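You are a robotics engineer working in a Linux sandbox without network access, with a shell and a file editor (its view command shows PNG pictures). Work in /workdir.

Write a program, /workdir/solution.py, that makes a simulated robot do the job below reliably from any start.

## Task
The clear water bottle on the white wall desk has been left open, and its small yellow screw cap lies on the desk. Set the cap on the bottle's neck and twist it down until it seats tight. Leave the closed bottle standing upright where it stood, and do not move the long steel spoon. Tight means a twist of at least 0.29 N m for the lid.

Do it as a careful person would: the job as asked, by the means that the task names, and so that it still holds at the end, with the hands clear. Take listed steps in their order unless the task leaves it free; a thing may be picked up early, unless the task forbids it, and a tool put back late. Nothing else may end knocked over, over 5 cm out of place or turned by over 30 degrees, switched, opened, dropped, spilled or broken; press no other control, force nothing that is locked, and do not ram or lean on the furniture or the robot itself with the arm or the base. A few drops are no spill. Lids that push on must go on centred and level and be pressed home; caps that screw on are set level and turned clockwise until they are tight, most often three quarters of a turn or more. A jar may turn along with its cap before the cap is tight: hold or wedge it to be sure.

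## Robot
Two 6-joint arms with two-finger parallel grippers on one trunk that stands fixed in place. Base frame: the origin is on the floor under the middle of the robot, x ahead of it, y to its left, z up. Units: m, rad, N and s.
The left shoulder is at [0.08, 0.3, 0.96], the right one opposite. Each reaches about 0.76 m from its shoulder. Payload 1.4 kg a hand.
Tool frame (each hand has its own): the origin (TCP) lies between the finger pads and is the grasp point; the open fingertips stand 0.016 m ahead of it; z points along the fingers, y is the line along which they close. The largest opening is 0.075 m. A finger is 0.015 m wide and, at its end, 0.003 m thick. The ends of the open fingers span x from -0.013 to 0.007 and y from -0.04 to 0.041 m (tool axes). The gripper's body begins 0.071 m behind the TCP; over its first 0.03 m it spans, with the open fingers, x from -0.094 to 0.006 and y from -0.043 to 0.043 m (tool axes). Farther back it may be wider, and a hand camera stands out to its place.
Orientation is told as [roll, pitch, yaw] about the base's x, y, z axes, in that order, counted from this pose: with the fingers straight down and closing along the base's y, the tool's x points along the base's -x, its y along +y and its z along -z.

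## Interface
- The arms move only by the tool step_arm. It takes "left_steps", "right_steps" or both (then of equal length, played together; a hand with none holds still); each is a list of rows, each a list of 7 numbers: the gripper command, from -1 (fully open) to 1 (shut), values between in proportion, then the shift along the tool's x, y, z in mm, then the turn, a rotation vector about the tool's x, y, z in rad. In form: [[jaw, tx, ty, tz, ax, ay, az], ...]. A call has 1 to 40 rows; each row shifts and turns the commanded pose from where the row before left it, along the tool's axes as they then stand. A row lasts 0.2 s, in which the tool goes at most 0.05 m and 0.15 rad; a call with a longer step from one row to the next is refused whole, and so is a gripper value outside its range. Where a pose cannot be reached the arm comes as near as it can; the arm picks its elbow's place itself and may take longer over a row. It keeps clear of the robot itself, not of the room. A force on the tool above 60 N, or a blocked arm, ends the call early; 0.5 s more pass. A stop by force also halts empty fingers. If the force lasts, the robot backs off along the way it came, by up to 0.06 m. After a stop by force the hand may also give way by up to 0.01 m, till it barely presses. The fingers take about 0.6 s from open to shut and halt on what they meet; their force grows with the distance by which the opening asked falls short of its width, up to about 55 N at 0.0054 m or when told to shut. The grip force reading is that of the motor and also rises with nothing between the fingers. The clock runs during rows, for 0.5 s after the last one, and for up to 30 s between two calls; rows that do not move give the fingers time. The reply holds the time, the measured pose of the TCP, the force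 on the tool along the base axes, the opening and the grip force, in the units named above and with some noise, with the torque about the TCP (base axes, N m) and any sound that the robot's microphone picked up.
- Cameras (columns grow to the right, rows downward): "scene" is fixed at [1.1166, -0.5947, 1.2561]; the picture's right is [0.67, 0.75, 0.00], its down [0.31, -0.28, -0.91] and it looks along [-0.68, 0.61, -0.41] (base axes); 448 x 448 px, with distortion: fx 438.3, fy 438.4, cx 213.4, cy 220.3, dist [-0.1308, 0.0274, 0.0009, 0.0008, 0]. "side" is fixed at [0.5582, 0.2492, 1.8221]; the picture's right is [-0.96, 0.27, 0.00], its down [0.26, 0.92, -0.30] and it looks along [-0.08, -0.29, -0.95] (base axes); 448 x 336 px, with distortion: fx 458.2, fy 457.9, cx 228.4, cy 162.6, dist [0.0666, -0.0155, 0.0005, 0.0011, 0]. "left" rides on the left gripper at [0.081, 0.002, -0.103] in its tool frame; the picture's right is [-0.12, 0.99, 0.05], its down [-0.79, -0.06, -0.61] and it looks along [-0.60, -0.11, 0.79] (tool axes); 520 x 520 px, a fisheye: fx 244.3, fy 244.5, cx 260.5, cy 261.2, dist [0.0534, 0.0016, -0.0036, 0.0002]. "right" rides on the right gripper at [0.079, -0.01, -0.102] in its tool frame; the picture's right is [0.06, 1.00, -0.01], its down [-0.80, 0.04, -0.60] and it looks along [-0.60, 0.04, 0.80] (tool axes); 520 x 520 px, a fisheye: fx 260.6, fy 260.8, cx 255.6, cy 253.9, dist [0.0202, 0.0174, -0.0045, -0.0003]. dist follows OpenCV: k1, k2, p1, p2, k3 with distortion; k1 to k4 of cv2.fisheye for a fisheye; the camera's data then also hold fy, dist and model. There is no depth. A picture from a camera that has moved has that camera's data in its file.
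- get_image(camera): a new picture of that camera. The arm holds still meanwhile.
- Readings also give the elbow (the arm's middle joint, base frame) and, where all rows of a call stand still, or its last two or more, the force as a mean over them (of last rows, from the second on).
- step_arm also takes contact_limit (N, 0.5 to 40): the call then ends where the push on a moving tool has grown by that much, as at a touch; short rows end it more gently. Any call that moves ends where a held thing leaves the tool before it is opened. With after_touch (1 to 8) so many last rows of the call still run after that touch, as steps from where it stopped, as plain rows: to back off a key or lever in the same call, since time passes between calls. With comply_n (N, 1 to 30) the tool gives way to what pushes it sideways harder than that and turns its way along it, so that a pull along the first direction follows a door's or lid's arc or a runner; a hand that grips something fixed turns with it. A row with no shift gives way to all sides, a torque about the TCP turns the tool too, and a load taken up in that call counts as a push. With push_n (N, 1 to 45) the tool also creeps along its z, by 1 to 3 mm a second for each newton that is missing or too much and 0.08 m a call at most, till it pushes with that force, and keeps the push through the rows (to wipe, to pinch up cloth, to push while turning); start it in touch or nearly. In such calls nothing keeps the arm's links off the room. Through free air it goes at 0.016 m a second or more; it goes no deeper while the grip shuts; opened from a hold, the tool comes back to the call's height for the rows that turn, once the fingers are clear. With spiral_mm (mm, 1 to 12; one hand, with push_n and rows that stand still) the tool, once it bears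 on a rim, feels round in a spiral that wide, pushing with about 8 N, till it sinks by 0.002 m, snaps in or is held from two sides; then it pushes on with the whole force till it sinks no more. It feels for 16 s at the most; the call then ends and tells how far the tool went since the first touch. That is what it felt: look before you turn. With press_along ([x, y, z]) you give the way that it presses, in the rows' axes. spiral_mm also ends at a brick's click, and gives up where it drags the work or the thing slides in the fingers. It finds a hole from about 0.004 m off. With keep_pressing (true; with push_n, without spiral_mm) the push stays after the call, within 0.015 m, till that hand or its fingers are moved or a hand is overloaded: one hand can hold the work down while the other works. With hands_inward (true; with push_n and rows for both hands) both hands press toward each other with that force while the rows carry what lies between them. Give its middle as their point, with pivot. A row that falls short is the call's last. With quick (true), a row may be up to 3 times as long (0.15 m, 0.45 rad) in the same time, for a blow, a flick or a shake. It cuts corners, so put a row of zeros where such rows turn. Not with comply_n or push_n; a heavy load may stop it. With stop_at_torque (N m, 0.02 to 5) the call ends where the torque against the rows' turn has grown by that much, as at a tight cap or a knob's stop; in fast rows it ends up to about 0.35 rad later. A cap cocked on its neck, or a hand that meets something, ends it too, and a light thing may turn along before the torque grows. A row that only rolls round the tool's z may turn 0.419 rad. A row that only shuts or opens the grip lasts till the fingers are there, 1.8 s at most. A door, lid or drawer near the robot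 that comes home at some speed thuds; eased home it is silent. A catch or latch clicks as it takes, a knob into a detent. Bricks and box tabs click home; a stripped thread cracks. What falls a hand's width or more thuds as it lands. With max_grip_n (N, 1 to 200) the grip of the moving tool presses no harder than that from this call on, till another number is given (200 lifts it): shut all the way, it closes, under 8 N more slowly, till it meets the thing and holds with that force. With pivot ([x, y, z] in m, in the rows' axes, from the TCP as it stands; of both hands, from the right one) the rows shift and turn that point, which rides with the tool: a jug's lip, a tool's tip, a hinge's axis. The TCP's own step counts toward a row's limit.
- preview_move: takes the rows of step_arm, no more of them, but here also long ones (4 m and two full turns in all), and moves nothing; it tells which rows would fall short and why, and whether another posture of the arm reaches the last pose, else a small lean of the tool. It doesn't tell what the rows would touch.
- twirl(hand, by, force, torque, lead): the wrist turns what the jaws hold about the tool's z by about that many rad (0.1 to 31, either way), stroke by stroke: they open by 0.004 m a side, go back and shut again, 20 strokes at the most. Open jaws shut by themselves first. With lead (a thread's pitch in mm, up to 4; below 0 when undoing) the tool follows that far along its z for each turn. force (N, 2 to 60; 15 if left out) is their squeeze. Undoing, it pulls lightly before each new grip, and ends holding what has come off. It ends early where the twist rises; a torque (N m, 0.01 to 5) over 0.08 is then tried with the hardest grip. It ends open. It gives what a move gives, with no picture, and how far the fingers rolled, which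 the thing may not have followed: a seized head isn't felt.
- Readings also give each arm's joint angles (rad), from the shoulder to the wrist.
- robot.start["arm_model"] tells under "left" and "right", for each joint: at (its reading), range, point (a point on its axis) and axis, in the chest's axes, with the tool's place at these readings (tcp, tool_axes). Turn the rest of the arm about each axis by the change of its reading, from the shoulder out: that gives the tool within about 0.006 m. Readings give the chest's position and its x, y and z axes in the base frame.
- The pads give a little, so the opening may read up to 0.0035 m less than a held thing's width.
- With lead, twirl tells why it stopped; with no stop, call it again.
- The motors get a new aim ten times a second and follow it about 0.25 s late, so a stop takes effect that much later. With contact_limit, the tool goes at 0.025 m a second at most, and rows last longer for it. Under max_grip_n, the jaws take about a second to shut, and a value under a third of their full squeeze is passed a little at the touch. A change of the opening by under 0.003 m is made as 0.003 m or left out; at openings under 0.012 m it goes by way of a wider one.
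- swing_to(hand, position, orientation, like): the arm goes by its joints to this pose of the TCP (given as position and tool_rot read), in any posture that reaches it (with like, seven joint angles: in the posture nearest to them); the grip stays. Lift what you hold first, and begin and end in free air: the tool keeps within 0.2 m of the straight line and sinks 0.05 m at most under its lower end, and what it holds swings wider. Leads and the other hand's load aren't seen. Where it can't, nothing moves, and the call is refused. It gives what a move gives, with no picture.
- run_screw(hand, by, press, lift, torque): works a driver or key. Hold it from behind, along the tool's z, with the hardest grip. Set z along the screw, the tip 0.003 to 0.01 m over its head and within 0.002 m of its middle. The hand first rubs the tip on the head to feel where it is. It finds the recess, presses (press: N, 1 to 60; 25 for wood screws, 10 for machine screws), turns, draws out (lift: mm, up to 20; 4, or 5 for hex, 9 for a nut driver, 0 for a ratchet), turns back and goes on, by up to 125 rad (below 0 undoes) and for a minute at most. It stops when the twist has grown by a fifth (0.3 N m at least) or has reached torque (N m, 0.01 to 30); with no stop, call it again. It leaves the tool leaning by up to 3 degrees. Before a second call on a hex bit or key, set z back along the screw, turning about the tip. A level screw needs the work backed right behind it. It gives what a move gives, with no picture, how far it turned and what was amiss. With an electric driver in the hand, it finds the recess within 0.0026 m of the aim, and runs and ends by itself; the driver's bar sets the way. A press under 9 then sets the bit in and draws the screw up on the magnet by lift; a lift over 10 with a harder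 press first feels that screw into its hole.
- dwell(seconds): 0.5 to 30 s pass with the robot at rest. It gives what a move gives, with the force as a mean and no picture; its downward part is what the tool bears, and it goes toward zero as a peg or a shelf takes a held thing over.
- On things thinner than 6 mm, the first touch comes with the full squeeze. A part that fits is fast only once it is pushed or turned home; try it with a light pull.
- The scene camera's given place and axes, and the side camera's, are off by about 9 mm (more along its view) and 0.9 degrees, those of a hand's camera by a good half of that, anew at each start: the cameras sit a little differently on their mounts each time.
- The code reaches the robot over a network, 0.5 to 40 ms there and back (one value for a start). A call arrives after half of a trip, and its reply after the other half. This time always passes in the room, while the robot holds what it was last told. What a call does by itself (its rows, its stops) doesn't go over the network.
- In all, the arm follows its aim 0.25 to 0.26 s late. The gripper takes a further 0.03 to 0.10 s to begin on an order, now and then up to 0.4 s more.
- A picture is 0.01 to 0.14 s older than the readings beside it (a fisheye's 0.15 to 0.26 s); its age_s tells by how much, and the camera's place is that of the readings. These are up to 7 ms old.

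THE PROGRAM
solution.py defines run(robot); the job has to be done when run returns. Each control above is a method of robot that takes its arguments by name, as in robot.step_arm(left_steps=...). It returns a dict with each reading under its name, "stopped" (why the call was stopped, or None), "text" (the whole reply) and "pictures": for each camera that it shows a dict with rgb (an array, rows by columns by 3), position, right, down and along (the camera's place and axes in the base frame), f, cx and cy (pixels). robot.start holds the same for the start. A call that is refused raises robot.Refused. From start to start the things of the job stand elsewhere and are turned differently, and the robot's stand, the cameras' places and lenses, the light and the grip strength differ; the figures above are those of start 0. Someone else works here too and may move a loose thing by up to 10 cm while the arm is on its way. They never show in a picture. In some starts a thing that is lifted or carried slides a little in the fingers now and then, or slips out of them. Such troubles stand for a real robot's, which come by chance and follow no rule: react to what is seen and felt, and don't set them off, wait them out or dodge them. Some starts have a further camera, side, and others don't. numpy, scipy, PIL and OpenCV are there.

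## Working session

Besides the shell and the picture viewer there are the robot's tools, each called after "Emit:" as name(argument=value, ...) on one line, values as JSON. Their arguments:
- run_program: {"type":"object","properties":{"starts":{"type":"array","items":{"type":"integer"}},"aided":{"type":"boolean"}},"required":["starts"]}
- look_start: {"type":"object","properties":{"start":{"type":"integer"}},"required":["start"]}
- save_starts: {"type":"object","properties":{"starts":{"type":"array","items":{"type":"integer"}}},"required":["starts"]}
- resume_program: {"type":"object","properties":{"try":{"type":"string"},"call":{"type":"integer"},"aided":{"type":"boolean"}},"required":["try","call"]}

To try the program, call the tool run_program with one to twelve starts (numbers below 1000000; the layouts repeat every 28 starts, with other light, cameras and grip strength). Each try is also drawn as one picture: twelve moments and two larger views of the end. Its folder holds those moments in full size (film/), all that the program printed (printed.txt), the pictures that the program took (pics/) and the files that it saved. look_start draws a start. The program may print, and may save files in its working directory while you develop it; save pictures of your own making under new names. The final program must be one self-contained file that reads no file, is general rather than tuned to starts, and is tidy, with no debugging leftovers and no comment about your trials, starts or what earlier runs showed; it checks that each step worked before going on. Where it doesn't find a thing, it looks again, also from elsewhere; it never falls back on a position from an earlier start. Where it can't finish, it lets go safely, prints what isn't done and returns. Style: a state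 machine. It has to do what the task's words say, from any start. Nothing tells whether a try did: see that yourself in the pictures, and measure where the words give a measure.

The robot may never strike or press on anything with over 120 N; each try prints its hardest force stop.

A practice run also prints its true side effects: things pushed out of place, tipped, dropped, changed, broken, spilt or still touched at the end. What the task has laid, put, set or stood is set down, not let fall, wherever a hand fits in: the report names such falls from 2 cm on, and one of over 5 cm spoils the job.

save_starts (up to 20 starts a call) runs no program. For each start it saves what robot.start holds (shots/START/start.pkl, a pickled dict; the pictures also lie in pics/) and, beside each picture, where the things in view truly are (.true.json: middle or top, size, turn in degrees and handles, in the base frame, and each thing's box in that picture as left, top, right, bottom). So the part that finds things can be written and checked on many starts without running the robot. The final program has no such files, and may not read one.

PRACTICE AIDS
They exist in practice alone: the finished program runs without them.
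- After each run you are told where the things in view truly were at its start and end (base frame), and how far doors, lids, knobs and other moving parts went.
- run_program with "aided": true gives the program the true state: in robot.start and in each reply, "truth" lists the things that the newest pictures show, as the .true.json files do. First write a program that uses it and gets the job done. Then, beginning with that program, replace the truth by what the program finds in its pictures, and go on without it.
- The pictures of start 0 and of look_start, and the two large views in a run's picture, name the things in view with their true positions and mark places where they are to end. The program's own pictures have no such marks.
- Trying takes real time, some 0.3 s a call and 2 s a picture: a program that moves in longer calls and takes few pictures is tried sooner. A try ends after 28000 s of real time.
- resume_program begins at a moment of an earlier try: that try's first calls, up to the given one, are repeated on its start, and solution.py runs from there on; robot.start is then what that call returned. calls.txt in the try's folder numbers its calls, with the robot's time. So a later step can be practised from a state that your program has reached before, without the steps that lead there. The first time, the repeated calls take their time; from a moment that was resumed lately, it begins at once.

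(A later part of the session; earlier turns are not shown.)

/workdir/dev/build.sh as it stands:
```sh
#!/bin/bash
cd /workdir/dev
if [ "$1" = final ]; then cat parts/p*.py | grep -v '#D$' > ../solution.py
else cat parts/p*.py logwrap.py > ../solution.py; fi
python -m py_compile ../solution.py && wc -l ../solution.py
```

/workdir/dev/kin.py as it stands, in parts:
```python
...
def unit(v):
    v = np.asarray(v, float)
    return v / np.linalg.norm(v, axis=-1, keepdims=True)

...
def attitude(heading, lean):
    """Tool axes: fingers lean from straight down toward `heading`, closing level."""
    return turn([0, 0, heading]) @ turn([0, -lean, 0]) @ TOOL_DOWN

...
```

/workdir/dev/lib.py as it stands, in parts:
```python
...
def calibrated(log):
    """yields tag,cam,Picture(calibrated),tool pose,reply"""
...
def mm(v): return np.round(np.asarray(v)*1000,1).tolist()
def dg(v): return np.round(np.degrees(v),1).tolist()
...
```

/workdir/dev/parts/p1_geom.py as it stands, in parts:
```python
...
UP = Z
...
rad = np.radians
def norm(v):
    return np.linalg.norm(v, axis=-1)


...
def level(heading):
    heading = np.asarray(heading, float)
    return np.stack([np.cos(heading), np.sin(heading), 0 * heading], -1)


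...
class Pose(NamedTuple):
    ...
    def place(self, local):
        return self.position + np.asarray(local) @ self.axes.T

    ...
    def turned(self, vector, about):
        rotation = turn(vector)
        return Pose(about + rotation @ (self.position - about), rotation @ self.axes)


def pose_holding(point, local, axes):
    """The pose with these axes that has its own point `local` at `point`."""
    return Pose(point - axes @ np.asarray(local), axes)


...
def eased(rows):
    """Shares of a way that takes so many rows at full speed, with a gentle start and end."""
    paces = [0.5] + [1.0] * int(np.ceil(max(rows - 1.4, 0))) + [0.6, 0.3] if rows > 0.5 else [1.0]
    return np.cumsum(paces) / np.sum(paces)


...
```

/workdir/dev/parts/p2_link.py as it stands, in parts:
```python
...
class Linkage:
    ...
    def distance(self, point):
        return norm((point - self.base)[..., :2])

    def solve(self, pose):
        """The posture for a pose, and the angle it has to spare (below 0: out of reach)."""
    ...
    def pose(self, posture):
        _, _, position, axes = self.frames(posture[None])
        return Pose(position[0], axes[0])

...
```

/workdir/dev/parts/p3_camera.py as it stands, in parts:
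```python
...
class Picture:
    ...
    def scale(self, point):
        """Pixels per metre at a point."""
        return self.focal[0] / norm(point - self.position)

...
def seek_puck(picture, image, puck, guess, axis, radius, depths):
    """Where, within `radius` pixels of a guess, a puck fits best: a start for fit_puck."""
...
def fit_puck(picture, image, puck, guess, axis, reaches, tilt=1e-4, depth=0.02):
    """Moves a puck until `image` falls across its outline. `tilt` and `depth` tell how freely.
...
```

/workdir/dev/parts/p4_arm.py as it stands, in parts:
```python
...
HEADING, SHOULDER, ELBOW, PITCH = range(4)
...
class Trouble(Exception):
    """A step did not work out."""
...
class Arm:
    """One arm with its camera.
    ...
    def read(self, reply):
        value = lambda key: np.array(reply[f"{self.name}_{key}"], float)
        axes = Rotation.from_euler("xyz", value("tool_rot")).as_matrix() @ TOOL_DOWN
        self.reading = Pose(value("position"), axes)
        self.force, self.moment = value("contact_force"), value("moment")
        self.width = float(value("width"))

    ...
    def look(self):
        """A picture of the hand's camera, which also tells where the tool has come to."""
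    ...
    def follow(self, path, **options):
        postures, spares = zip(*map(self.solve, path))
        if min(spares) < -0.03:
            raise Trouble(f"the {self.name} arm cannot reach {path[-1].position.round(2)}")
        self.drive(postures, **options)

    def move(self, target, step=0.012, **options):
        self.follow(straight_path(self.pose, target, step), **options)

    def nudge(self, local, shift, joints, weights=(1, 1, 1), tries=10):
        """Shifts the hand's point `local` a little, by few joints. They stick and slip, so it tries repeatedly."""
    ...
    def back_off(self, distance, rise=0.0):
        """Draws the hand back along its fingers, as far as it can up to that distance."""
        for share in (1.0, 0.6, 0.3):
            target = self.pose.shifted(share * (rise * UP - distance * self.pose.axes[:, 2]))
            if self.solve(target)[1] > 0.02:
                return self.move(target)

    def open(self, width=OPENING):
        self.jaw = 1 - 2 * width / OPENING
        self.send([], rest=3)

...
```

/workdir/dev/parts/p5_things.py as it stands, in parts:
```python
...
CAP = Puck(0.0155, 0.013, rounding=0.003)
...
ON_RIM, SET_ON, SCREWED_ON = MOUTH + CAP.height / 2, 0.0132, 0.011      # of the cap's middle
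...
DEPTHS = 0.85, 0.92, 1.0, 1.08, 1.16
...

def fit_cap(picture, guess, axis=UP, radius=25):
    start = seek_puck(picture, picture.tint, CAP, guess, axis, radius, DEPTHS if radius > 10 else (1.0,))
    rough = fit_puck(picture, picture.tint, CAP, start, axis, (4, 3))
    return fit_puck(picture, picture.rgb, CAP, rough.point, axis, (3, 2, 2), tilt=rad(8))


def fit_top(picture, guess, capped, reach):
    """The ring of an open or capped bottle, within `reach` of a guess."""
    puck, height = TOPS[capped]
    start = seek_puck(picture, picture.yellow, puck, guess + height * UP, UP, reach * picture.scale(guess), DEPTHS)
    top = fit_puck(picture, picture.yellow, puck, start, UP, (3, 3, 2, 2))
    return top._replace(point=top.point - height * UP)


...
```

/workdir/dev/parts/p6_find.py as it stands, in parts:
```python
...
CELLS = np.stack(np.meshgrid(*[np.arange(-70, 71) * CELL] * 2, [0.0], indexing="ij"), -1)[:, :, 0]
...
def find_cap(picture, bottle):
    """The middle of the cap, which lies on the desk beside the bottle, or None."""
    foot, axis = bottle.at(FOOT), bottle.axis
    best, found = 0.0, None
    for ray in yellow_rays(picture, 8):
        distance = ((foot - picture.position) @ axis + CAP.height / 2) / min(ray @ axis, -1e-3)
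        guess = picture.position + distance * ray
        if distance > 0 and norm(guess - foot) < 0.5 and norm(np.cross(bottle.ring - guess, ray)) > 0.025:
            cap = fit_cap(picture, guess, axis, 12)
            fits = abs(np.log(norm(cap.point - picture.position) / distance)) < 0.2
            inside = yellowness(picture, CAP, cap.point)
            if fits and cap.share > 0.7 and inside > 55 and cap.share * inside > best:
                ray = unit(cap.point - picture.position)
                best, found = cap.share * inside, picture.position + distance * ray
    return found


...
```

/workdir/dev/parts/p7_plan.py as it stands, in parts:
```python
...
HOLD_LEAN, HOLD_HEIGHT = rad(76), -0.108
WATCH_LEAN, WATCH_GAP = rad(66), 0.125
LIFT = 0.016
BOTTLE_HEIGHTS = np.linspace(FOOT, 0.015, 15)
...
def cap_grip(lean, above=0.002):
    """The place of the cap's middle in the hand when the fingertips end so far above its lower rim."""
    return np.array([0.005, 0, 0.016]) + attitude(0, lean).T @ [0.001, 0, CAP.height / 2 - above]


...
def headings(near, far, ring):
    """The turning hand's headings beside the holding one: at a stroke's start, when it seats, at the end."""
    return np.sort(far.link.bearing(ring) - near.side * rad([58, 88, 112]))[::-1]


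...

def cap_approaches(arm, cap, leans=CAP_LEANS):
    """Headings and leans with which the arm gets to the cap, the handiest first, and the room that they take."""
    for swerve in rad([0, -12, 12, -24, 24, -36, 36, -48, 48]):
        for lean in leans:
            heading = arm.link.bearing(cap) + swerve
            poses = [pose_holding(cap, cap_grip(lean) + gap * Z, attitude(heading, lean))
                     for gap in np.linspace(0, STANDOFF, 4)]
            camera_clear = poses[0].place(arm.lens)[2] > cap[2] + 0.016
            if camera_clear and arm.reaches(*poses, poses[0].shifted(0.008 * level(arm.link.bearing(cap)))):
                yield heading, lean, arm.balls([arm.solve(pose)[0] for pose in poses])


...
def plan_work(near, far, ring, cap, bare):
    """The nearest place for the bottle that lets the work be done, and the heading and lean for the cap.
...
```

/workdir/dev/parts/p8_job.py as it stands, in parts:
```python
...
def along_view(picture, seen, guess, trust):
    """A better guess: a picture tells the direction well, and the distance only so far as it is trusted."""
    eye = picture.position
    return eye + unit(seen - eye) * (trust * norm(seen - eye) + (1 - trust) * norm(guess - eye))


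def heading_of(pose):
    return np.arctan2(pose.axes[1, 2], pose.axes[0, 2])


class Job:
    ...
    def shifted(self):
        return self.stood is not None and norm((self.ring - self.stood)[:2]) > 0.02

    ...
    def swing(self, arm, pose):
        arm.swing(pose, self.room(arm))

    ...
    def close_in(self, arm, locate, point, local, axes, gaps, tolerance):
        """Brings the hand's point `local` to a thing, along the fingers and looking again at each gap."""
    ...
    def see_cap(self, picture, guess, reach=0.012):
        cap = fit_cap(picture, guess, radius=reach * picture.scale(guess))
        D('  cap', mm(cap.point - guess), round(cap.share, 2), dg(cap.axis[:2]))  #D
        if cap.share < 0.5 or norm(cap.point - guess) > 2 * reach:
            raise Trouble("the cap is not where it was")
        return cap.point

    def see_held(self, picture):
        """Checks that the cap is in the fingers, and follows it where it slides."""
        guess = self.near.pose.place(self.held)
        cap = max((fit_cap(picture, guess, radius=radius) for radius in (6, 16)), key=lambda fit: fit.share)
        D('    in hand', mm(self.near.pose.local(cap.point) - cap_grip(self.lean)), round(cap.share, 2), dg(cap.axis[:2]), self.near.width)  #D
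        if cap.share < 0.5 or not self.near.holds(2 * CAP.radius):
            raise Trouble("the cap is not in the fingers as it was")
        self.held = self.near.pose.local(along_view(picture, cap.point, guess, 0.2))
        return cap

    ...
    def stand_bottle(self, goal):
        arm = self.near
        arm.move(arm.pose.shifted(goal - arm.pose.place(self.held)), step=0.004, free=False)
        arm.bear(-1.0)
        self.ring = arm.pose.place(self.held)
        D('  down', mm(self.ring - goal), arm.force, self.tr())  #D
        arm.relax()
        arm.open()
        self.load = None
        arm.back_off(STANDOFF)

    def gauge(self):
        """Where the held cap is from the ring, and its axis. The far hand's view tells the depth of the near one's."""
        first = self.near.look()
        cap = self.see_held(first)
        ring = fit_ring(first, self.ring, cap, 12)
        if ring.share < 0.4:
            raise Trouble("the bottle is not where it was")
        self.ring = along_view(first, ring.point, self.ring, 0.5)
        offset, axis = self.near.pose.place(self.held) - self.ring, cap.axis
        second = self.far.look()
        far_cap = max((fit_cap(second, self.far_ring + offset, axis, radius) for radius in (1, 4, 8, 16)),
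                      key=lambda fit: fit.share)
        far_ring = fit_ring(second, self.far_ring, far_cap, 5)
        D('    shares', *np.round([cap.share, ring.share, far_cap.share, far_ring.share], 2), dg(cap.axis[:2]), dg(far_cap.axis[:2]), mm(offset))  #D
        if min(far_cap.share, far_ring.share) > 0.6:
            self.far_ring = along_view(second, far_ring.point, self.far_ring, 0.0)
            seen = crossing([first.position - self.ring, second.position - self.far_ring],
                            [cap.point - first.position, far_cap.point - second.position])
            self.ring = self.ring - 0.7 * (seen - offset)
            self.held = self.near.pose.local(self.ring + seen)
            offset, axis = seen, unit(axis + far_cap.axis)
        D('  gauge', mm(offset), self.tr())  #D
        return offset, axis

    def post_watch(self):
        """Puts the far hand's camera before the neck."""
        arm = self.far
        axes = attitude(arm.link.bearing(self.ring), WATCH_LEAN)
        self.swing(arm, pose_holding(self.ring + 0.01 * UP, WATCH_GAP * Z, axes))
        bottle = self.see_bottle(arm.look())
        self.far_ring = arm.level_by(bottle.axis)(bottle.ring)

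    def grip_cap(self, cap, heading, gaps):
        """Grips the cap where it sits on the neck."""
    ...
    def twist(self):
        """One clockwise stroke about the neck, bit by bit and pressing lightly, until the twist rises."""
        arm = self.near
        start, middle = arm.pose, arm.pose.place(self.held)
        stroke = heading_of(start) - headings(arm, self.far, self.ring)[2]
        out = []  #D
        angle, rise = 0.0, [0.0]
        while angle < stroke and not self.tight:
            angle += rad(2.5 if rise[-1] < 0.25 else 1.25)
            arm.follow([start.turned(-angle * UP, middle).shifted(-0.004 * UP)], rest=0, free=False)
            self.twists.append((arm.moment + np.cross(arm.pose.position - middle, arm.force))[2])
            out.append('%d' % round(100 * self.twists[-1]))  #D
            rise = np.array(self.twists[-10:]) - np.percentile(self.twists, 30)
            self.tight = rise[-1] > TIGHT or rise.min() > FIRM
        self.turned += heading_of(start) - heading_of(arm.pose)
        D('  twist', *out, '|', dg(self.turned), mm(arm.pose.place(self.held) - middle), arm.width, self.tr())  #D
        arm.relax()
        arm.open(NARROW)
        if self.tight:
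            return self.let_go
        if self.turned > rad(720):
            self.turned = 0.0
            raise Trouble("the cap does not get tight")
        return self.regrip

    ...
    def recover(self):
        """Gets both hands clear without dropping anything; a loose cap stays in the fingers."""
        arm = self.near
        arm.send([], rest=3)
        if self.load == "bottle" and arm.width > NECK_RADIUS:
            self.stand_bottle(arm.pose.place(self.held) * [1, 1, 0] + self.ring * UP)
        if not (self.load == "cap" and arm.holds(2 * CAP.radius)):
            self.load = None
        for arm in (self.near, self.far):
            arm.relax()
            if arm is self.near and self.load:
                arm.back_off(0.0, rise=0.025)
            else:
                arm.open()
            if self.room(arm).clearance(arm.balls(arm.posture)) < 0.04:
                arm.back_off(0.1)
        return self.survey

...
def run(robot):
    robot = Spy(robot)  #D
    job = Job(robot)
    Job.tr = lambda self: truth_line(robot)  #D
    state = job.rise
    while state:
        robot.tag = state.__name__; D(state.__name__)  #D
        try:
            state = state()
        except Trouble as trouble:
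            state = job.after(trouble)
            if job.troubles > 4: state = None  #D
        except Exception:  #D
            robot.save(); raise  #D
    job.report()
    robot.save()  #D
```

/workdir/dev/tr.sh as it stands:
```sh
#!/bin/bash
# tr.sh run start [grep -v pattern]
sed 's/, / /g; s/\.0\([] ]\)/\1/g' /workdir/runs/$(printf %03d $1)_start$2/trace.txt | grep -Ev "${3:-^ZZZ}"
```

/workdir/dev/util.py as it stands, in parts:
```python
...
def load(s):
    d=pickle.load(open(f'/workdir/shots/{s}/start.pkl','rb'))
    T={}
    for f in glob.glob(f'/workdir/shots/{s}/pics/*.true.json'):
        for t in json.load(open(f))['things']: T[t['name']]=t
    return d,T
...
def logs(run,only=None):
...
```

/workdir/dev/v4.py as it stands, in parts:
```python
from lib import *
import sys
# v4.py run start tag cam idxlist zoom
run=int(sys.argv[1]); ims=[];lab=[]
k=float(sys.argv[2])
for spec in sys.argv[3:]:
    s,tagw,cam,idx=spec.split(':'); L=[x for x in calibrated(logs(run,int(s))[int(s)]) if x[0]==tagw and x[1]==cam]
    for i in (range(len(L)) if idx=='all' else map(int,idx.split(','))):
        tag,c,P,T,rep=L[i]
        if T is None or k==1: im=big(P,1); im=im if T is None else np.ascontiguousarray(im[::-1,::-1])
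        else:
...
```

```bash
cd /workdir; dev/tr.sh 16 68 'nudge|in hand|shares|twist|regrip|  cap|miss|body' | cut -c1-180; cd dev; cat > t35.py <<'E'
from lib import *
# cap on neck: fit variants on regrip pictures
def v_old(P,g): return fit_cap(P,g,radius=0.008*P.scale(g))
def v_one(P,g):
    return max((fit_cap2(P,g,r) for r in (6,16)),key=lambda f:f.share)
def fit_cap2(picture,guess,radius,axis=UP):
    start = seek_puck(picture, picture.tint, CAP, guess, axis, radius, (1.0,))
    rough = fit_puck(picture, picture.tint, CAP, start, axis, (4, 3),depth=0.0005)
    return fit_puck(picture, picture.rgb, CAP, rough.point, axis, (3, 2, 2), tilt=rad(8),depth=0.02)
def v_clo(P,g):
    f=fit_top(P,g-SCREWED_ON*UP,True,0.008); return f._replace(point=f.point+SCREWED_ON*UP)
for run in (14,15,16):
  for s,l in logs(run).items():
    i=0
    for tag,c,P,T,rep in calibrated(l):
        if tag!='regrip': continue
        lean=np.arccos(-T.axes[2,2]); g=T.place(cap_grip(lean))
        print(run,s,i,*['%-22s %.2f |'%(mm((f.point-g)@T.axes),f.share) for f in (v(P,g) for v in (v_old,v_one,v_clo))]); i+=1
E
python t35.py | sed 's/, / /g' | awk '$2==65||$2==66||$2==67||$2==24||$2==56'
```

```text
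rise
survey
 sight left 0 [498.8 142.1 945.3] 0.77 False None
 sight right 0 [488.6 161 935.9] 0.62 False [150 -70.7 -192.1]
 sight left 1 [485.8 142.7 929.5] 0.71 False [151 -62.2 -192.5]
 sight left 2 [507.8 148.7 949.5] 0.64 False [157.4 -61.6 -191.4]
study
  bottle [7.1 1.7 5.5] 0.75 [0.3 4.4] False T: b[490 156 839] t0 y65 | lid[153 -65 -192.5] t0 y-45.0
plan
 plan [493.5 152.7 933.9] ([645.7 90.7 747.7] 48.0) [10 40 0] 45.0
shift_bottle
carry [10 40 0] 32.0
  ring [-1 2.6 2] 0.99
  ring [-0.7 0.2 -0.1] 1.0
  ring [-0.1 -0.4 -0.2] 0.99
  ring [-0.2 0 0.1] 0.96
  width 0.026
  ring [1.8 -1.2 -0.6] 0.77
  short 6.1 3.4 [-2.9 0.6 9.7] [0.1 1.1 0.2] T: b[483 158 847] t1 y65 | lid[160 -67 -200.5] t0 y-45.0
  short 2.4 4.3 [-0.7 -0.4 13.5] [0.1 0.6 0.2] T: b[486 157 851] t1 y65 | lid[157 -66 -204.5] t0 y-45.0
  ring [0.7 -0.3 -0.4] 0.77
  lifted T: b[486 157 851] t1 y65 | lid[157 -66 -204.5] t0 y-45.0
  short 1.2 4.3 [-0 -1.9 14.8] [-0.3 0 -0.1] T: b[497 192 853] t0 y64 | lid[146 -101 -206.5] t0 y-45.0
  ring [0.7 -0.5 -0.4] 0.74
  lifted T: b[497 192 853] t0 y64 | lid[146 -101 -206.5] t0 y-45.0
  down [-0.5 -0.6 -1] [-1.8 -0.1  2.3] T: b[498 192 839] t1 y64 | lid[145 -101 -192.5] t0 y-45.0
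study
  bottle [-0.2 -2.7 2.6] 0.73 [-0.8 -0] False T: b[498 191 839] t0 y64 | lid[145 -100 -192.5] t0 y-45.0
plan
 plan [501.4 189.3 935.5] ([650.6 90.3 742.3] 48.0) [0 0 0] 45.0
pick_cap
  width 0.0307
  held [-2 -0.1 -0.1] T: b[498 191 839] t0 y64 | lid[89 -127 -132.5] t2 y-45.0
bring_cap
  ring [-2.5 1.8 2.9] 0.99
  bottle [-3.9 3.6 -2.6] 0.68 [0.3 -2.2] False T: b[498 191 839] t0 y64 | lid[-26 21 72.5] t0 y-112.0
  gauge [1.3 -0 30.4] T: b[498 191 839] t0 y64 | lid[1 1 31.5] t1 y-112.0
seat_cap
  gauge [1.2 -0 30.3] T: b[498 191 839] t0 y64 | lid[1 1 31.5] t1 y-112.0
  gauge [-0.3 0 21.9] T: b[498 191 839] t0 y64 | lid[-1 1 22.5] t2 y-112.0
  gauge [5.4 -1.4 19.3] T: b[498 192 839] t0 y64 | lid[5 -2 20.5] t1 y-112.0
  gauge [2.9 -0.9 23.5] T: b[498 192 839] t0 y64 | lid[2 -1 24.5] t1 y-112.0
  gauge [0.4 -0.5 25.9] T: b[498 192 839] t0 y64 | lid[0 -1 26.5] t1 y-112.0
  gauge [0 -0.1 12.6] T: b[496 191 840] t2 y64 | lid[3 0 13.5] t2 y-112.0
hold_bottle
  width 0.0605 T: b[496 191 840] t2 y64 | lid[3 0 13.5] t2 y-112.0
let_go
study
  bottle [8.4 -1.9 -4.7] 0.72 [0.6 -0.4] True T: b[502 185 839] t0 y63 | lid[0 0 11.5] t0 y-24.0
plan
put_back
carry [-16.2 -27.2 0.5] 32.0
  ring [-3.3 3.2 1.9] 1.0
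  ring [-3.5 -0.6 1.6] 1.0
  ring [-2 0 0.5] 1.0
  ring [-1.3 0.3 0.7] 0.99
  width 0.0307
  ring [-0.4 0.3 0.6] 0.93
  short 5.2 3.4 [-1.9 0.2 10.7] [0.2 0.7 0] T: b[499 187 848] t1 y63 | lid[1 -1 10.5] t1 y-24.0
  short -0.6 4.2 [0.4 -0.3 16.6] [0.1 -0.1 -0] T: b[503 186 853] t1 y63 | lid[0 -1 11.5] t1 y-24.0
  ring [-0.8 0.3 0.3] 0.93
  lifted T: b[503 186 853] t1 y63 | lid[0 -1 11.5] t1 y-24.0
  short 0.4 4.2 [-1 -0.8 15.6] [-0 0.2 0] T: b[492 157 853] t1 y63 | lid[-1 -1 10.5] t1 y-24.0
  ring [-0.3 -0 0.1] 0.93
  lifted T: b[492 157 853] t1 y63 | lid[-1 -1 10.5] t1 y-24.0
  down [1.3 -0.3 0.1] [ 3.1 -0.9  5.2] T: b[494 156 839] t0 y63 | lid[0 -1 11.5] t1 y-24.0
study
  bottle [5 -1.2 -0.7] 0.72 [-0.1 0.3] True T: b[494 155 839] t0 y62 | lid[0 0 11.5] t0 y-24.0
plan
leave
14 24 0 [0.1 0.1 1.0]        0.96 | [0.1 0.1 0.9]        0.96 | [1.2 -0.0 -0.6]      0.89 |
14 24 1 [-3.9 -0.3 5.5]      0.89 | [1.5 -0.5 -2.4]      0.90 | [2.5 -1.7 -3.3]      0.73 |
14 24 2 [0.5 0.5 -0.1]       1.00 | [2.2 0.0 -1.0]       0.73 | [0.3 0.7 0.4]        0.93 |
14 24 3 [-11.2 -4.2 4.6]     0.90 | [-10.2 -4.1 3.2]     0.90 | [-4.0 -5.2 -4.9]     0.75 |
14 24 4 [1.0 1.4 -3.5]       0.88 | [1.0 1.4 -3.5]       0.85 | [1.6 0.3 -4.5]       0.79 |
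14 24 5 [-14.2 0.4 18.2]     0.77 | [0.6 0.3 -2.9]       0.92 | [-0.1 0.6 -1.8]      0.95 |
14 24 6 [-12.0 -5.4 6.7]     0.89 | [-7.0 -5.3 0.3]      0.78 | [-6.0 -6.1 -1.5]     0.75 |
14 24 7 [-2.8 2.8 2.2]       0.81 | [1.5 2.6 -3.6]       0.86 | [0.4 1.5 -2.4]       0.75 |
14 24 8 [-4.8 -0.6 6.1]      0.82 | [2.6 -0.7 -4.0]      0.77 | [-0.3 -1.4 -0.4]     0.75 |
14 24 9 [-0.6 0.2 0.5]       0.97 | [0.0 0.3 0.4]        0.77 | [-1.2 0.7 1.0]       0.75 |
14 24 10 [-11.1 -2.4 4.9]     0.79 | [2.3 -2.5 -3.3]      0.64 | [-7.1 -2.9 -1.1]     0.71 |
14 24 11 [-3.2 -0.2 5.5]      0.84 | [1.5 -0.3 -1.1]      0.85 | [-2.8 -0.2 4.5]      0.86 |
14 24 12 [0.0 -0.3 0.9]       0.97 | [1.3 -0.3 0.7]       0.86 | [-2.8 0.5 4.1]       0.82 |
14 24 13 [-8.8 -2.2 0.9]      0.84 | [-4.3 -2.3 5.2]      0.68 | [-8.5 -2.2 -0.3]     0.81 |
14 24 14 [2.5 2.2 -1.9]       0.82 | [2.5 2.1 -2.0]       0.82 | [-2.5 2.6 4.5]       0.84 |
15 56 0 [-1.1 7.8 -0.5]      0.95 | [-1.1 7.8 -0.5]      0.95 | [5.4 9.1 -9.4]       0.63 |
15 56 1 [-1.8 -4.1 -6.4]     0.97 | [-1.8 -4.1 -6.4]     0.97 | [5.7 -4.8 -15.8]     0.64 |
15 56 2 [1.5 0.9 -1.2]       1.00 | [1.5 0.9 -1.2]       1.00 | [1.7 0.8 1.6]        0.70 |
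15 56 3 [0.3 -0.2 -0.2]      0.95 | [0.3 -0.2 -0.2]      0.95 | [-5.9 -1.4 13.3]     0.66 |
15 56 4 [-0.9 -2.4 -5.1]     0.97 | [-0.9 -2.4 -5.1]     0.97 | [-1.2 -2.5 -2.4]     0.67 |
15 56 5 [1.6 -0.0 -0.7]      1.00 | [1.6 -0.0 -0.7]      1.00 | [6.9 -0.9 -8.4]      0.67 |
15 56 6 [2.8 -0.5 -0.3]      0.97 | [2.8 -0.5 -0.3]      0.97 | [4.2 0.3 -3.0]       0.64 |
15 56 7 [-0.4 -2.3 -3.8]     1.00 | [-0.4 -2.3 -3.8]     1.00 | [3.1 -2.8 -9.0]      0.63 |
15 56 8 [2.7 -0.3 -0.3]      1.00 | [2.7 -0.3 -0.3]      1.00 | [6.0 -0.9 -5.7]      0.73 |
15 56 9 [3.3 -0.6 -0.2]      0.99 | [3.3 -0.6 -0.2]      0.99 | [3.5 -0.1 -1.7]      0.60 |
15 56 10 [-1.0 -4.1 -5.9]     0.97 | [-1.0 -4.1 -5.9]     0.97 | [-0.7 -4.2 -6.7]     0.64 |
15 56 11 [1.9 -0.6 -0.3]      0.96 | [1.9 -0.6 -0.3]      0.96 | [2.6 -0.8 -2.0]      0.79 |
15 56 12 [3.6 -0.2 0.9]       0.93 | [3.6 -0.2 0.9]       0.93 | [2.4 -0.1 1.3]       0.82 |
15 56 13 [-0.5 -5.0 -4.5]     1.00 | [-0.5 -5.0 -4.5]     1.00 | [-1.5 -5.0 -4.4]     0.92 |
15 56 14 [0.3 -0.8 -0.2]      0.95 | [0.3 -0.8 -0.2]      0.95 | [-0.7 -0.8 -0.0]     0.96 |
16 65 0 [-0.2 -0.5 -1.2]     0.90 | [-0.2 -0.5 -1.2]     0.90 | [4.4 0.6 -7.8]       0.53 |
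16 65 1 [-2.7 -2.6 -0.1]     0.95 | [-2.7 -2.6 -0.1]     0.95 | [0.4 -3.1 -3.9]      0.67 |
16 65 2 [0.6 -0.2 0.7]       0.99 | [0.6 -0.2 0.7]       0.99 | [3.3 -0.8 -2.9]      0.63 |
16 65 3 [0.0 -0.5 0.7]       0.93 | [0.0 -0.5 0.6]       0.93 | [3.4 0.4 -4.6]       0.62 |
16 65 4 [-4.2 -2.9 -0.1]     1.00 | [-4.2 -2.9 -0.1]     1.00 | [-1.7 -3.3 -3.5]     0.70 |
16 65 5 [-0.6 -0.1 1.1]      1.00 | [-0.6 -0.1 1.1]      1.00 | [1.5 -0.6 -2.0]      0.73 |
16 65 6 [-7.0 0.4 -2.7]      0.96 | [-7.0 0.4 -2.7]      0.96 | [-15.8 -2.0 13.0]    0.41 |
16 65 7 [5.5 -0.3 3.6]       0.79 | [0.5 -0.7 -0.1]      0.95 | [1.4 -0.3 -2.2]      0.71 |
16 65 8 [-7.3 -3.7 -4.7]     0.99 | [-7.3 -3.7 -4.7]     0.99 | [-6.8 -4.0 -5.6]     0.88 |
16 65 9 [-0.6 -0.3 0.8]      0.99 | [-0.6 -0.3 0.8]      0.99 | [-0.2 -0.6 -0.1]     0.86 |
16 65 10 [2.2 0.1 1.5]        0.73 | [-2.3 -0.0 -1.4]     0.97 | [-3.1 -0.2 -1.6]     0.82 |
16 65 11 [-7.2 -3.4 -3.4]     0.95 | [-7.2 -3.4 -3.4]     0.95 | [-8.4 -3.6 -2.8]     0.99 |
16 65 12 [0.1 1.4 1.7]        0.93 | [0.1 1.4 1.7]        0.93 | [-1.2 1.2 2.8]       0.99 |
16 65 13 [3.8 -0.6 6.3]       0.81 | [-0.6 -0.9 3.1]      0.92 | [-2.5 -0.9 4.3]      0.84 |
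16 65 14 [10.8 -3.6 -22.0]    0.55 | [-5.6 -2.4 -5.2]     1.00 | [-7.9 -2.6 -3.5]     1.00 |
16 65 15 [-1.2 0.1 -0.1]      0.99 | [-1.2 0.1 -0.1]      0.99 | [-3.6 -0.2 1.9]      0.99 |
16 66 0 [-0.5 -0.8 -1.3]     0.96 | [-0.5 -0.8 -1.3]     0.96 | [5.1 -0.1 -9.2]      0.64 |
16 66 1 [2.9 -0.1 0.4]       0.99 | [2.9 -0.1 0.4]       0.99 | [6.8 -0.3 -4.8]      0.74 |
16 66 2 [0.6 0.5 -0.6]       0.97 | [0.6 0.5 -0.6]       0.97 | [3.9 0.5 -4.9]       0.71 |
16 66 3 [-0.8 0.3 -1.9]      1.00 | [-0.8 0.3 -1.9]      1.00 | [3.5 1.1 -8.3]       0.70 |
16 66 4 [2.8 0.3 -0.0]       0.97 | [2.8 0.3 -0.0]       0.97 | [4.1 0.6 -1.8]       0.86 |
16 66 5 [1.2 0.7 -1.2]       0.97 | [1.2 0.7 -1.2]       0.97 | [2.7 1.0 -3.1]       0.86 |
16 66 6 [1.7 -0.6 -1.7]      0.97 | [1.7 -0.6 -1.7]      0.97 | [3.7 -0.1 -5.2]      0.71 |
16 66 7 [5.2 1.0 0.2]        1.00 | [5.2 1.0 0.2]        1.00 | [5.5 1.3 -0.2]       0.86 |
16 66 8 [-0.8 0.2 0.5]       0.96 | [-0.8 0.2 0.5]       0.96 | [-0.1 0.6 -0.7]      0.89 |
16 66 9 [0.8 0.0 0.1]        0.97 | [0.8 0.0 0.1]        0.97 | [1.1 0.2 -1.0]       0.82 |
16 66 10 [5.2 0.0 -0.5]       0.93 | [5.2 0.0 -0.5]       0.93 | [4.2 0.4 0.5]        0.92 |
16 66 11 [0.4 0.2 -0.7]       0.95 | [0.4 0.2 -0.7]       0.95 | [-0.5 0.6 -0.0]      0.95 |
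16 66 12 [1.6 -0.3 -0.3]      0.95 | [1.6 -0.3 -0.3]      0.95 | [0.4 -0.3 0.5]       0.90 |
16 66 13 [4.8 -1.0 -0.7]      0.93 | [4.8 -1.0 -0.7]      0.93 | [2.1 -0.6 2.2]       0.96 |
16 66 14 [-0.2 -0.5 0.0]      0.93 | [-0.2 -0.5 0.0]      0.93 | [-2.8 -0.0 2.7]      0.93 |
16 67 0 [-0.3 -0.6 0.1]      0.93 | [-0.6 -0.7 0.6]      0.88 | [-16.0 -2.1 16.9]    0.67 |
16 67 1 [-3.3 -1.8 -6.1]     0.97 | [-3.3 -1.8 -6.1]     0.97 | [4.0 -2.7 -15.8]     0.56 |
16 67 2 [-0.2 -0.7 -2.1]     0.97 | [-0.2 -0.7 -2.1]     0.97 | [6.2 -1.6 -11.2]     0.56 |
16 67 3 [-0.2 -0.1 -2.1]     0.97 | [-0.2 -0.1 -2.1]     0.97 | [4.5 1.6 -9.1]       0.68 |
16 67 4 [-2.9 -2.6 -4.5]     0.97 | [-2.9 -2.6 -4.5]     0.97 | [1.6 -3.1 -11.0]     0.58 |
16 67 5 [1.1 0.8 -0.8]       1.00 | [1.1 0.8 -0.8]       1.00 | [5.0 0.1 -7.1]       0.64 |
16 67 6 [-0.0 0.1 -0.1]      0.97 | [-0.0 0.1 -0.1]      0.97 | [3.2 1.4 -5.3]       0.70 |
16 67 7 [-2.6 -3.7 -4.2]     0.97 | [-2.6 -3.7 -4.2]     0.97 | [1.3 -4.1 -10.1]     0.71 |
16 67 8 [1.3 -0.8 -0.8]      1.00 | [1.3 -0.8 -0.8]      1.00 | [4.6 -1.3 -6.3]      0.73 |
16 67 9 [0.4 -0.0 -0.5]      0.96 | [0.4 -0.0 -0.5]      0.96 | [1.8 0.8 -3.7]       0.59 |
16 67 10 [-1.6 -3.9 -3.1]     0.99 | [-1.6 -3.9 -3.1]     0.99 | [0.9 -4.3 -7.5]      0.74 |
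16 67 11 [0.0 0.9 -2.1]       0.96 | [0.0 0.9 -2.1]       0.96 | [2.1 0.5 -6.1]       0.73 |
16 67 12 [-1.7 0.1 -0.6]      0.99 | [-1.7 0.1 -0.6]      0.99 | [-1.2 0.7 -2.7]      0.62 |
16 67 13 [-1.9 -3.3 -4.7]     1.00 | [-1.9 -3.3 -4.7]     1.00 | [-1.5 -3.5 -6.6]     0.79 |
16 67 14 [0.5 -0.4 -2.1]      0.99 | [0.5 -0.4 -2.1]      0.99 | [0.7 -0.6 -3.8]      0.77 |
```

```bash
cd /workdir/dev; python v4.py 14 3 24:regrip:right:1,3,5,6,10,13,14 ; cp ../m1.png ../m2.png; dev=1; ./tr.sh 14 24 | grep -A7 regrip | cut -c1-150 | head -50
```

```text
regrip
  cap [-1.2 -0.7 0.2] 0.96 [2.2 1.8]
  cap [-1.2 -2.2 0.9] 0.9 [0 3.1]
  miss [0.6 -0.3 -1.2]
twist
  twist 14 8 9 4 7 11 8 6 5 5 13 7 10 6 10 10 11 7 6 10 14 15 | 85.6 [-0.6 -0.7 -1] 0.0304 T: b[488 -133 848] t0 y-40 | lid[1 -1 12.5] t1 y-122.0
regrip
  cap [-2.3 0.2 -6] 0.77 [1.2 2.6]
  cap [7.1 9.9 2.9] 0.89 [-0.2 -2.5]
  miss [-8.2 -4.7 0.5]
      nudge 3 [-0 0.6 0.8]
  cap [-2.6 -2.6 1.5] 0.85 [-0.6 2.4]
  miss [-0.1 1.7 -2]
twist
--
regrip
  cap [-6.5 -2.9 -4.5] 0.79 [1.2 1.7]
  cap [9.3 11.2 1.5] 0.89 [-0.4 -2.4]
  miss [-8.4 -5.9 1.7]
      nudge 1 [-0.7 0.5 0.6]
  cap [-3.5 -2.1 1.2] 0.86 [-2.3 2.3]
  miss [0.5 2.9 -2.3]
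      nudge 4 [0 0.6 0.4]
--
regrip
  cap [-5 -1 -4.9] 0.75 [3 0.8]
  cap [0.9 -1.8 6] 0.81 [-1.7 2.2]
  miss [-4.2 -2.2 -4]
      nudge 4 [-0.1 -0.3 -0.3]
  cap [2 4.4 -1.2] 0.79 [-1.6 1.1]
  miss [-1 -0.5 2]
twist
--
regrip
  cap [-2.4 -0.1 -5.4] 0.82 [4.7 3.1]
  cap [3.2 6.7 4.2] 0.85 [-0.2 -0.6]
  miss [-6.8 -2.5 -1.9]
      nudge 4 [-0.7 0.4 -1.1]
  cap [-2.7 -2.1 1.3] 0.79 [-1.3 3]
  miss [1.6 2.3 -0.7]
twist
```

View /workdir/m2.png

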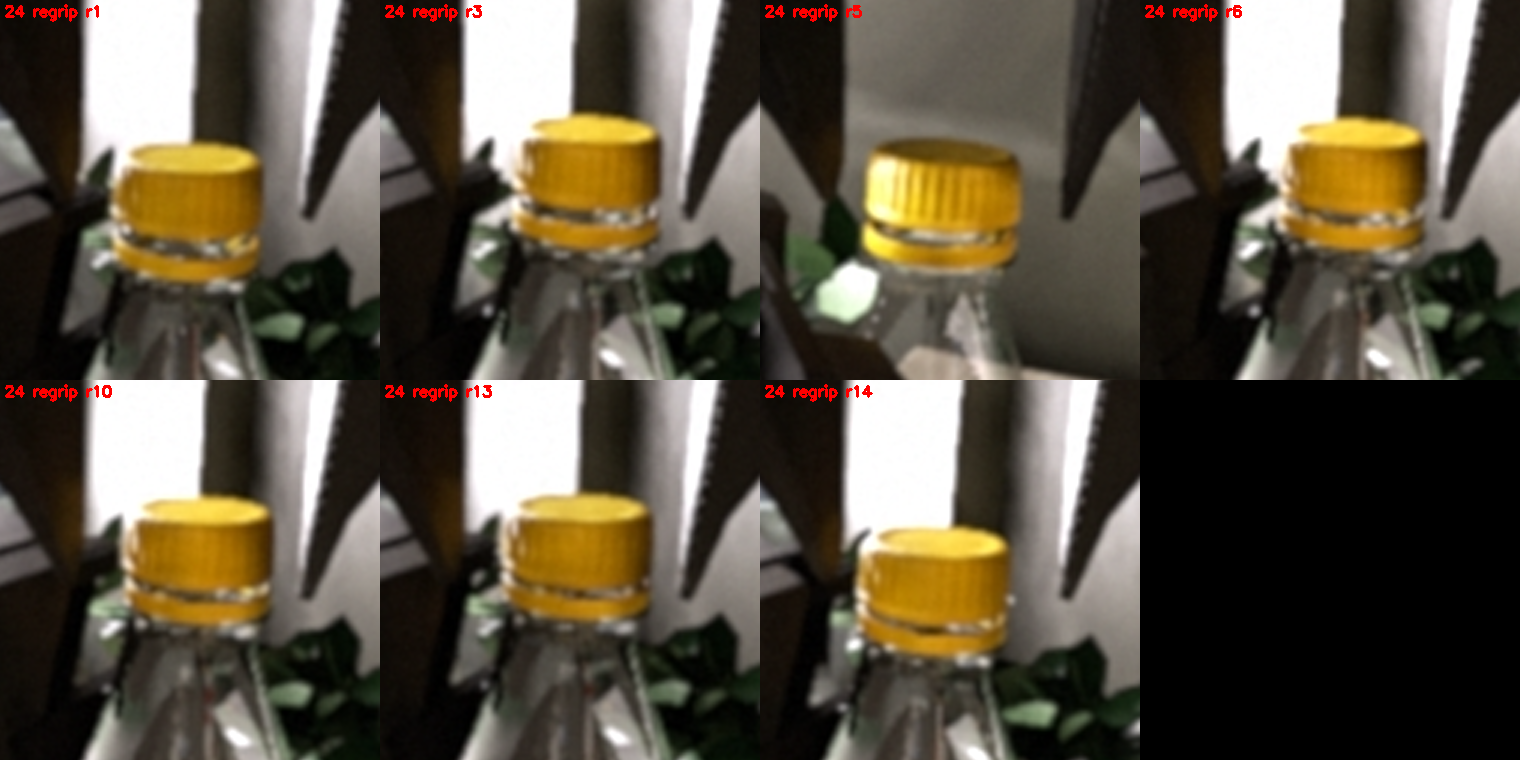

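```bash
cd /workdir/dev; cp -r parts parts_v16; python - <<'E'
def sub(f,a,b):
    s=open('parts/'+f).read(); assert s.count(a)==1,(f,a,s.count(a)); open('parts/'+f,'w').write(s.replace(a,b))
sub('p5_things.py','''def fit_cap(picture, guess, axis=UP, radius=25):
    start = seek_puck(picture, picture.tint, CAP, guess, axis, radius, DEPTHS if radius > 10 else (1.0,))
    rough = fit_puck(picture, picture.tint, CAP, start, axis, (4, 3))
    return fit_puck(picture, picture.rgb, CAP, rough.point, axis, (3, 2, 2), tilt=rad(8))
''','''def fit_cap(picture, guess, radii, axis=UP, distance_known=True):
    """The best fit of the cap, sought within each of some radii (pixels) of a guess."""
    depths, depth = ((1.0,), 0.0005) if distance_known else (DEPTHS, 0.02)
    fits = []
    for radius in radii:
        start = seek_puck(picture, picture.tint, CAP, guess, axis, radius, depths)
        rough = fit_puck(picture, picture.tint, CAP, start, axis, (4, 3), depth=depth)
        fits.append(fit_puck(picture, picture.rgb, CAP, rough.point, axis, (3, 2, 2), tilt=rad(8)))
    return max(fits, key=lambda fit: fit.share)
''')
sub('p6_find.py','fit_cap(picture, guess, axis, 12)','fit_cap(picture, guess, [12], axis, distance_known=False)')
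sub('p7_plan.py','WATCH_LEAN, WATCH_GAP = rad(66), 0.125\n','WATCH_GAP, WATCH_HEIGHT = 0.24, 0.03        # of the watching camera, from the ring\n')
sub('p7_plan.py','''def cap_approaches(''','''def watch_pose(arm, ring):
    """The pose in which the hand's camera looks level at the neck and has the label in view, too."""
    bearing, along = arm.link.bearing(ring), arm.camera.axes[:, 2]
    axes = attitude(bearing, rad(98) + np.arctan2(along[0], along[2]))
    return pose_holding(ring - WATCH_GAP * level(bearing) + WATCH_HEIGHT * UP, arm.lens, axes)


def cap_approaches(''')
sub('p8_job.py','''        axes = attitude(arm.link.bearing(self.ring), WATCH_LEAN)
        self.swing(arm, pose_holding(self.ring + 0.01 * UP, WATCH_GAP * Z, axes))
''','''        self.swing(arm, watch_pose(arm, self.ring))
''')
sub('p8_job.py','''        cap = fit_cap(picture, guess, radius=reach * picture.scale(guess))
''','''        """The cap on the desk or on the neck."""
        cap = fit_cap(picture, guess, np.array([0.3, 1]) * reach * picture.scale(guess), distance_known=self.capped)
''')
sub('p8_job.py','''            raise Trouble("the cap is not where it was")
        return cap.point
''','''            raise Trouble("the cap is not where it was")
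        return along_view(picture, cap.point, guess, 0.35 if self.capped else 1.0)
''')
sub('p8_job.py','''cap = max((fit_cap(picture, guess, radius=radius) for radius in (6, 16)), key=lambda fit: fit.share)''','''cap = fit_cap(picture, guess, (6, 16))''')
sub('p8_job.py','''        if ring.share < 0.4:
            raise Trouble("the bottle is not where it was")
        self.ring = along_view(first, ring.point, self.ring, 0.5)
        offset, axis''','''        if ring.share > 0.4:
            self.ring = along_view(first, ring.point, self.ring, 0.5)
        offset, axis''')
sub('p8_job.py','''        far_cap = max((fit_cap(second, self.far_ring + offset, axis, radius) for radius in (1, 4, 8, 16)),
                      key=lambda fit: fit.share)
''','''        far_cap = fit_cap(second, self.far_ring + offset, (1, 4, 8, 16), axis)
''')
sub('p8_job.py','''            offset, axis = seen, unit(axis + far_cap.axis)
''','''            offset, axis = seen, unit(axis + far_cap.axis)
        elif ring.share <= 0.4:
            raise Trouble("the bottle is not where it was")
''')
sub('p8_job.py','''        arm = self.near
        locate = lambda picture, guess: along_view(picture, self.see_cap(picture, guess, 0.008), guess, 0.5)
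        cap = self.close_in(arm, locate, locate(arm.look(), cap), cap_grip(self.lean), attitude(heading, self.lean),
                            gaps, 0.0025)
''','''        arm, axes = self.near, attitude(heading, self.lean)
        cap = self.close_in(arm, self.see_cap, self.see_cap(arm.look(), cap), cap_grip(self.lean), axes, gaps, 0.0025)
''')
sub('p8_job.py','''        arm = self.near
        cap = self.see_cap(arm.look(), arm.pose.place(self.held), 0.008)
        last, first = heading_of(arm.pose), headings(arm, self.far, self.ring)[0]
        arm.follow([pose_holding(cap, cap_grip(self.lean), attitude(last + (first - last) * share, self.lean))
                    for share in eased(10)])
        self.grip_cap(cap, first, ())
''','''        cap, heading = self.ring + SCREWED_ON * UP, headings(self.near, self.far, self.ring)[0]
        self.near.move(pose_holding(cap, cap_grip(self.lean), attitude(heading, self.lean)))
        self.grip_cap(cap, heading, ())
''')
sub('p8_job.py','''            arm.follow([start.turned(-angle * UP, middle).shifted(-0.004 * UP)], rest=0, free=False)
''','''            pose = start.turned(-angle * UP, middle).shifted(-0.004 * UP)
            if arm.solve(pose)[1] < 0:
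                break
            arm.follow([pose], rest=0, free=False)
''')
sub('p8_job.py','''                arm.back_off(0.0, rise=0.025)
''','''                arm.nudge(self.held, 0.025 * UP, [SHOULDER], (0, 0, 0.2))
''')
sub('p8_job.py','norm((self.ring - self.stood)[:2]) > 0.02','norm((self.ring - self.stood)[:2]) > 0.015')
sub('p8_job.py','except Trouble as trouble:','except (Trouble, np.linalg.LinAlgError) as trouble:')
E
grep -n "fit_cap(" parts/*.py | cut -c1-170; cat t26.py | head -50; ./build.sh
```

```text
parts/p5_things.py:22:def fit_cap(picture, guess, radii, axis=UP, distance_known=True):
parts/p6_find.py:55:            cap = fit_cap(picture, guess, [12], axis, distance_known=False)
parts/p8_job.py:78:        cap = fit_cap(picture, guess, np.array([0.3, 1]) * reach * picture.scale(guess), distance_known=self.capped)
parts/p8_job.py:87:        cap = fit_cap(picture, guess, (6, 16))
parts/p8_job.py:162:        far_cap = fit_cap(second, self.far_ring + offset, (1, 4, 8, 16), axis)
from lib import *
import time
class FakeRobot:
    def __init__(s,start): s.start=start
for s in range(28):
    d,T=load(s); r=FakeRobot(d)
    L,R=Arm(r,'left'),Arm(r,'right')
    B=np.array(T['water bottle']['centre'])+UP*0.092
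    C=np.array(T['lid']['centre']) if 'lid' in T else np.array([0.635,0.145,B[2]-0.192])
    N,F=(L,R) if B[1]>-0.05 else (R,L)
    t=time.time()
    try:
        W,h,l=plan_work(N,F,B,C,np.ones(CELLS.shape[:2],bool))
        print(s,'move',mm((W-B)[:2]),'swerve',dg(h-N.link.bearing(C)),'lean',dg(l),'%.1fs'%(time.time()-t),'workable',[int(workable(N,F,B,l)) for l in CAP_LEANS], 'maxclear %.3f'%max(room_round(B)._replace(floor=0).clearance(b).min() for _,_,b in cap_approaches(N,C)))
    except Exception as e: print(s,repr(e))
1424 ../solution.py
```

```bash
cd /workdir/dev; cat > t36.py <<'E'
from lib import *
class FakeRobot:
    def __init__(s,start): s.start=start
for s in range(28):
    d,T=load(s); r=FakeRobot(d)
    L,R=Arm(r,'left'),Arm(r,'right')
    B=np.array(T['water bottle']['centre'])+UP*0.092
    C=np.array(T['lid']['centre']) if 'lid' in T else np.array([0.635,0.145,B[2]-0.192])
    N,F=(L,R) if B[1]>-0.05 else (R,L)
    W,h,l=plan_work(N,F,B,C,np.ones(CELLS.shape[:2],bool))
    sp=[]
    for ph in rad([32,38,43]):
        F.camera=Pose(F.camera.position,np.stack([X,Y,np.array([-np.sin(ph),0,np.cos(ph)])],1)); sp.append(round(F.solve(watch_pose(F,W))[1],2))
    print(s,'r',round(N.link.distance(B),2),'capr',round(N.link.distance(C),2),round(F.link.distance(C),2),'move',mm((W-B)[:2]),'swerve',dg(h-N.link.bearing(C)),'lean',dg(l),'watch spare',*sp)
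E
python t36.py
```

```text
0 r 0.46 capr 0.66 0.67 move [0.0, 0.0] swerve 0.0 lean 42.0 watch spare 1.29 1.4 1.36
1 r 0.68 capr 0.64 0.66 move [-130.0, 70.0] swerve 36.0 lean 48.0 watch spare 1.45 1.44 1.31
2 r 0.47 capr 0.59 0.71 move [0.0, 0.0] swerve 0.0 lean 30.0 watch spare 1.38 1.24 1.11
3 r 0.5 capr 0.58 0.67 move [0.0, 0.0] swerve 48.0 lean 45.0 watch spare 1.48 1.36 1.25
4 r 0.42 capr 0.6 0.73 move [10.0, -30.0] swerve 0.0 lean 38.0 watch spare 1.39 1.25 1.13
5 r 0.45 capr 0.54 0.68 move [0.0, 40.0] swerve 48.0 lean 42.0 watch spare 1.38 1.23 1.1
6 r 0.52 capr 0.59 0.67 move [-30.0, -40.0] swerve -48.0 lean 48.0 watch spare 0.72 0.81 0.88
7 r 0.56 capr 0.63 0.67 move [-40.0, 90.0] swerve 36.0 lean 42.0 watch spare 1.44 1.42 1.29
8 r 0.53 capr 0.58 0.71 move [-80.0, 10.0] swerve 12.0 lean 26.0 watch spare 1.42 1.29 1.16
9 r 0.62 capr 0.58 0.61 move [-70.0, 60.0] swerve 48.0 lean 48.0 watch spare 1.41 1.46 1.33
10 r 0.59 capr 0.64 0.7 move [-70.0, 20.0] swerve 36.0 lean 48.0 watch spare 1.45 1.32 1.2
11 r 0.4 capr 0.59 0.7 move [0.0, 0.0] swerve 0.0 lean 38.0 watch spare 1.45 1.44 1.31
12 r 0.45 capr 0.62 0.7 move [-10.0, 30.0] swerve 48.0 lean 48.0 watch spare 1.16 1.27 1.36
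13 r 0.57 capr 0.53 0.61 move [-30.0, 50.0] swerve 48.0 lean 45.0 watch spare 1.47 1.4 1.28
14 r 0.56 capr 0.61 0.67 move [-40.0, -20.0] swerve 48.0 lean 45.0 watch spare 1.31 1.16 1.01
15 r 0.47 capr 0.58 0.58 move [10.0, 30.0] swerve 48.0 lean 42.0 watch spare 1.09 1.19 1.27
16 r 0.5 capr 0.58 0.66 move [0.0, 40.0] swerve 48.0 lean 38.0 watch spare 1.41 1.27 1.15
17 r 0.42 capr 0.54 0.64 move [0.0, 0.0] swerve 0.0 lean 38.0 watch spare 1.38 1.24 1.11
18 r 0.47 capr 0.6 0.65 move [-10.0, 30.0] swerve 48.0 lean 38.0 watch spare 1.2 1.31 1.38
19 r 0.53 capr 0.61 0.61 move [-80.0, -30.0] swerve -48.0 lean 48.0 watch spare 0.54 0.61 0.67
20 r 0.51 capr 0.6 0.65 move [-20.0, -30.0] swerve 0.0 lean 38.0 watch spare 1.35 1.2 1.06
21 r 0.43 capr 0.58 0.58 move [0.0, 0.0] swerve -36.0 lean 34.0 watch spare 0.58 0.66 0.72
22 r 0.47 capr 0.54 0.68 move [0.0, 0.0] swerve 48.0 lean 42.0 watch spare 1.35 1.2 1.05
23 r 0.7 capr 0.65 0.71 move [-170.0, 80.0] swerve 36.0 lean 48.0 watch spare 1.41 1.27 1.14
24 r 0.46 capr 0.43 0.78 move [0.0, 0.0] swerve 0.0 lean 38.0 watch spare 1.07 1.16 1.24
25 r 0.52 capr 0.63 0.72 move [-30.0, 30.0] swerve 36.0 lean 42.0 watch spare 1.43 1.29 1.16
26 r 0.56 capr 0.53 0.67 move [-110.0, 60.0] swerve 48.0 lean 38.0 watch spare 1.3 1.14 1.0
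27 r 0.44 capr 0.54 0.61 move [-30.0, 60.0] swerve 48.0 lean 26.0 watch spare 1.05 1.15 1.23
```

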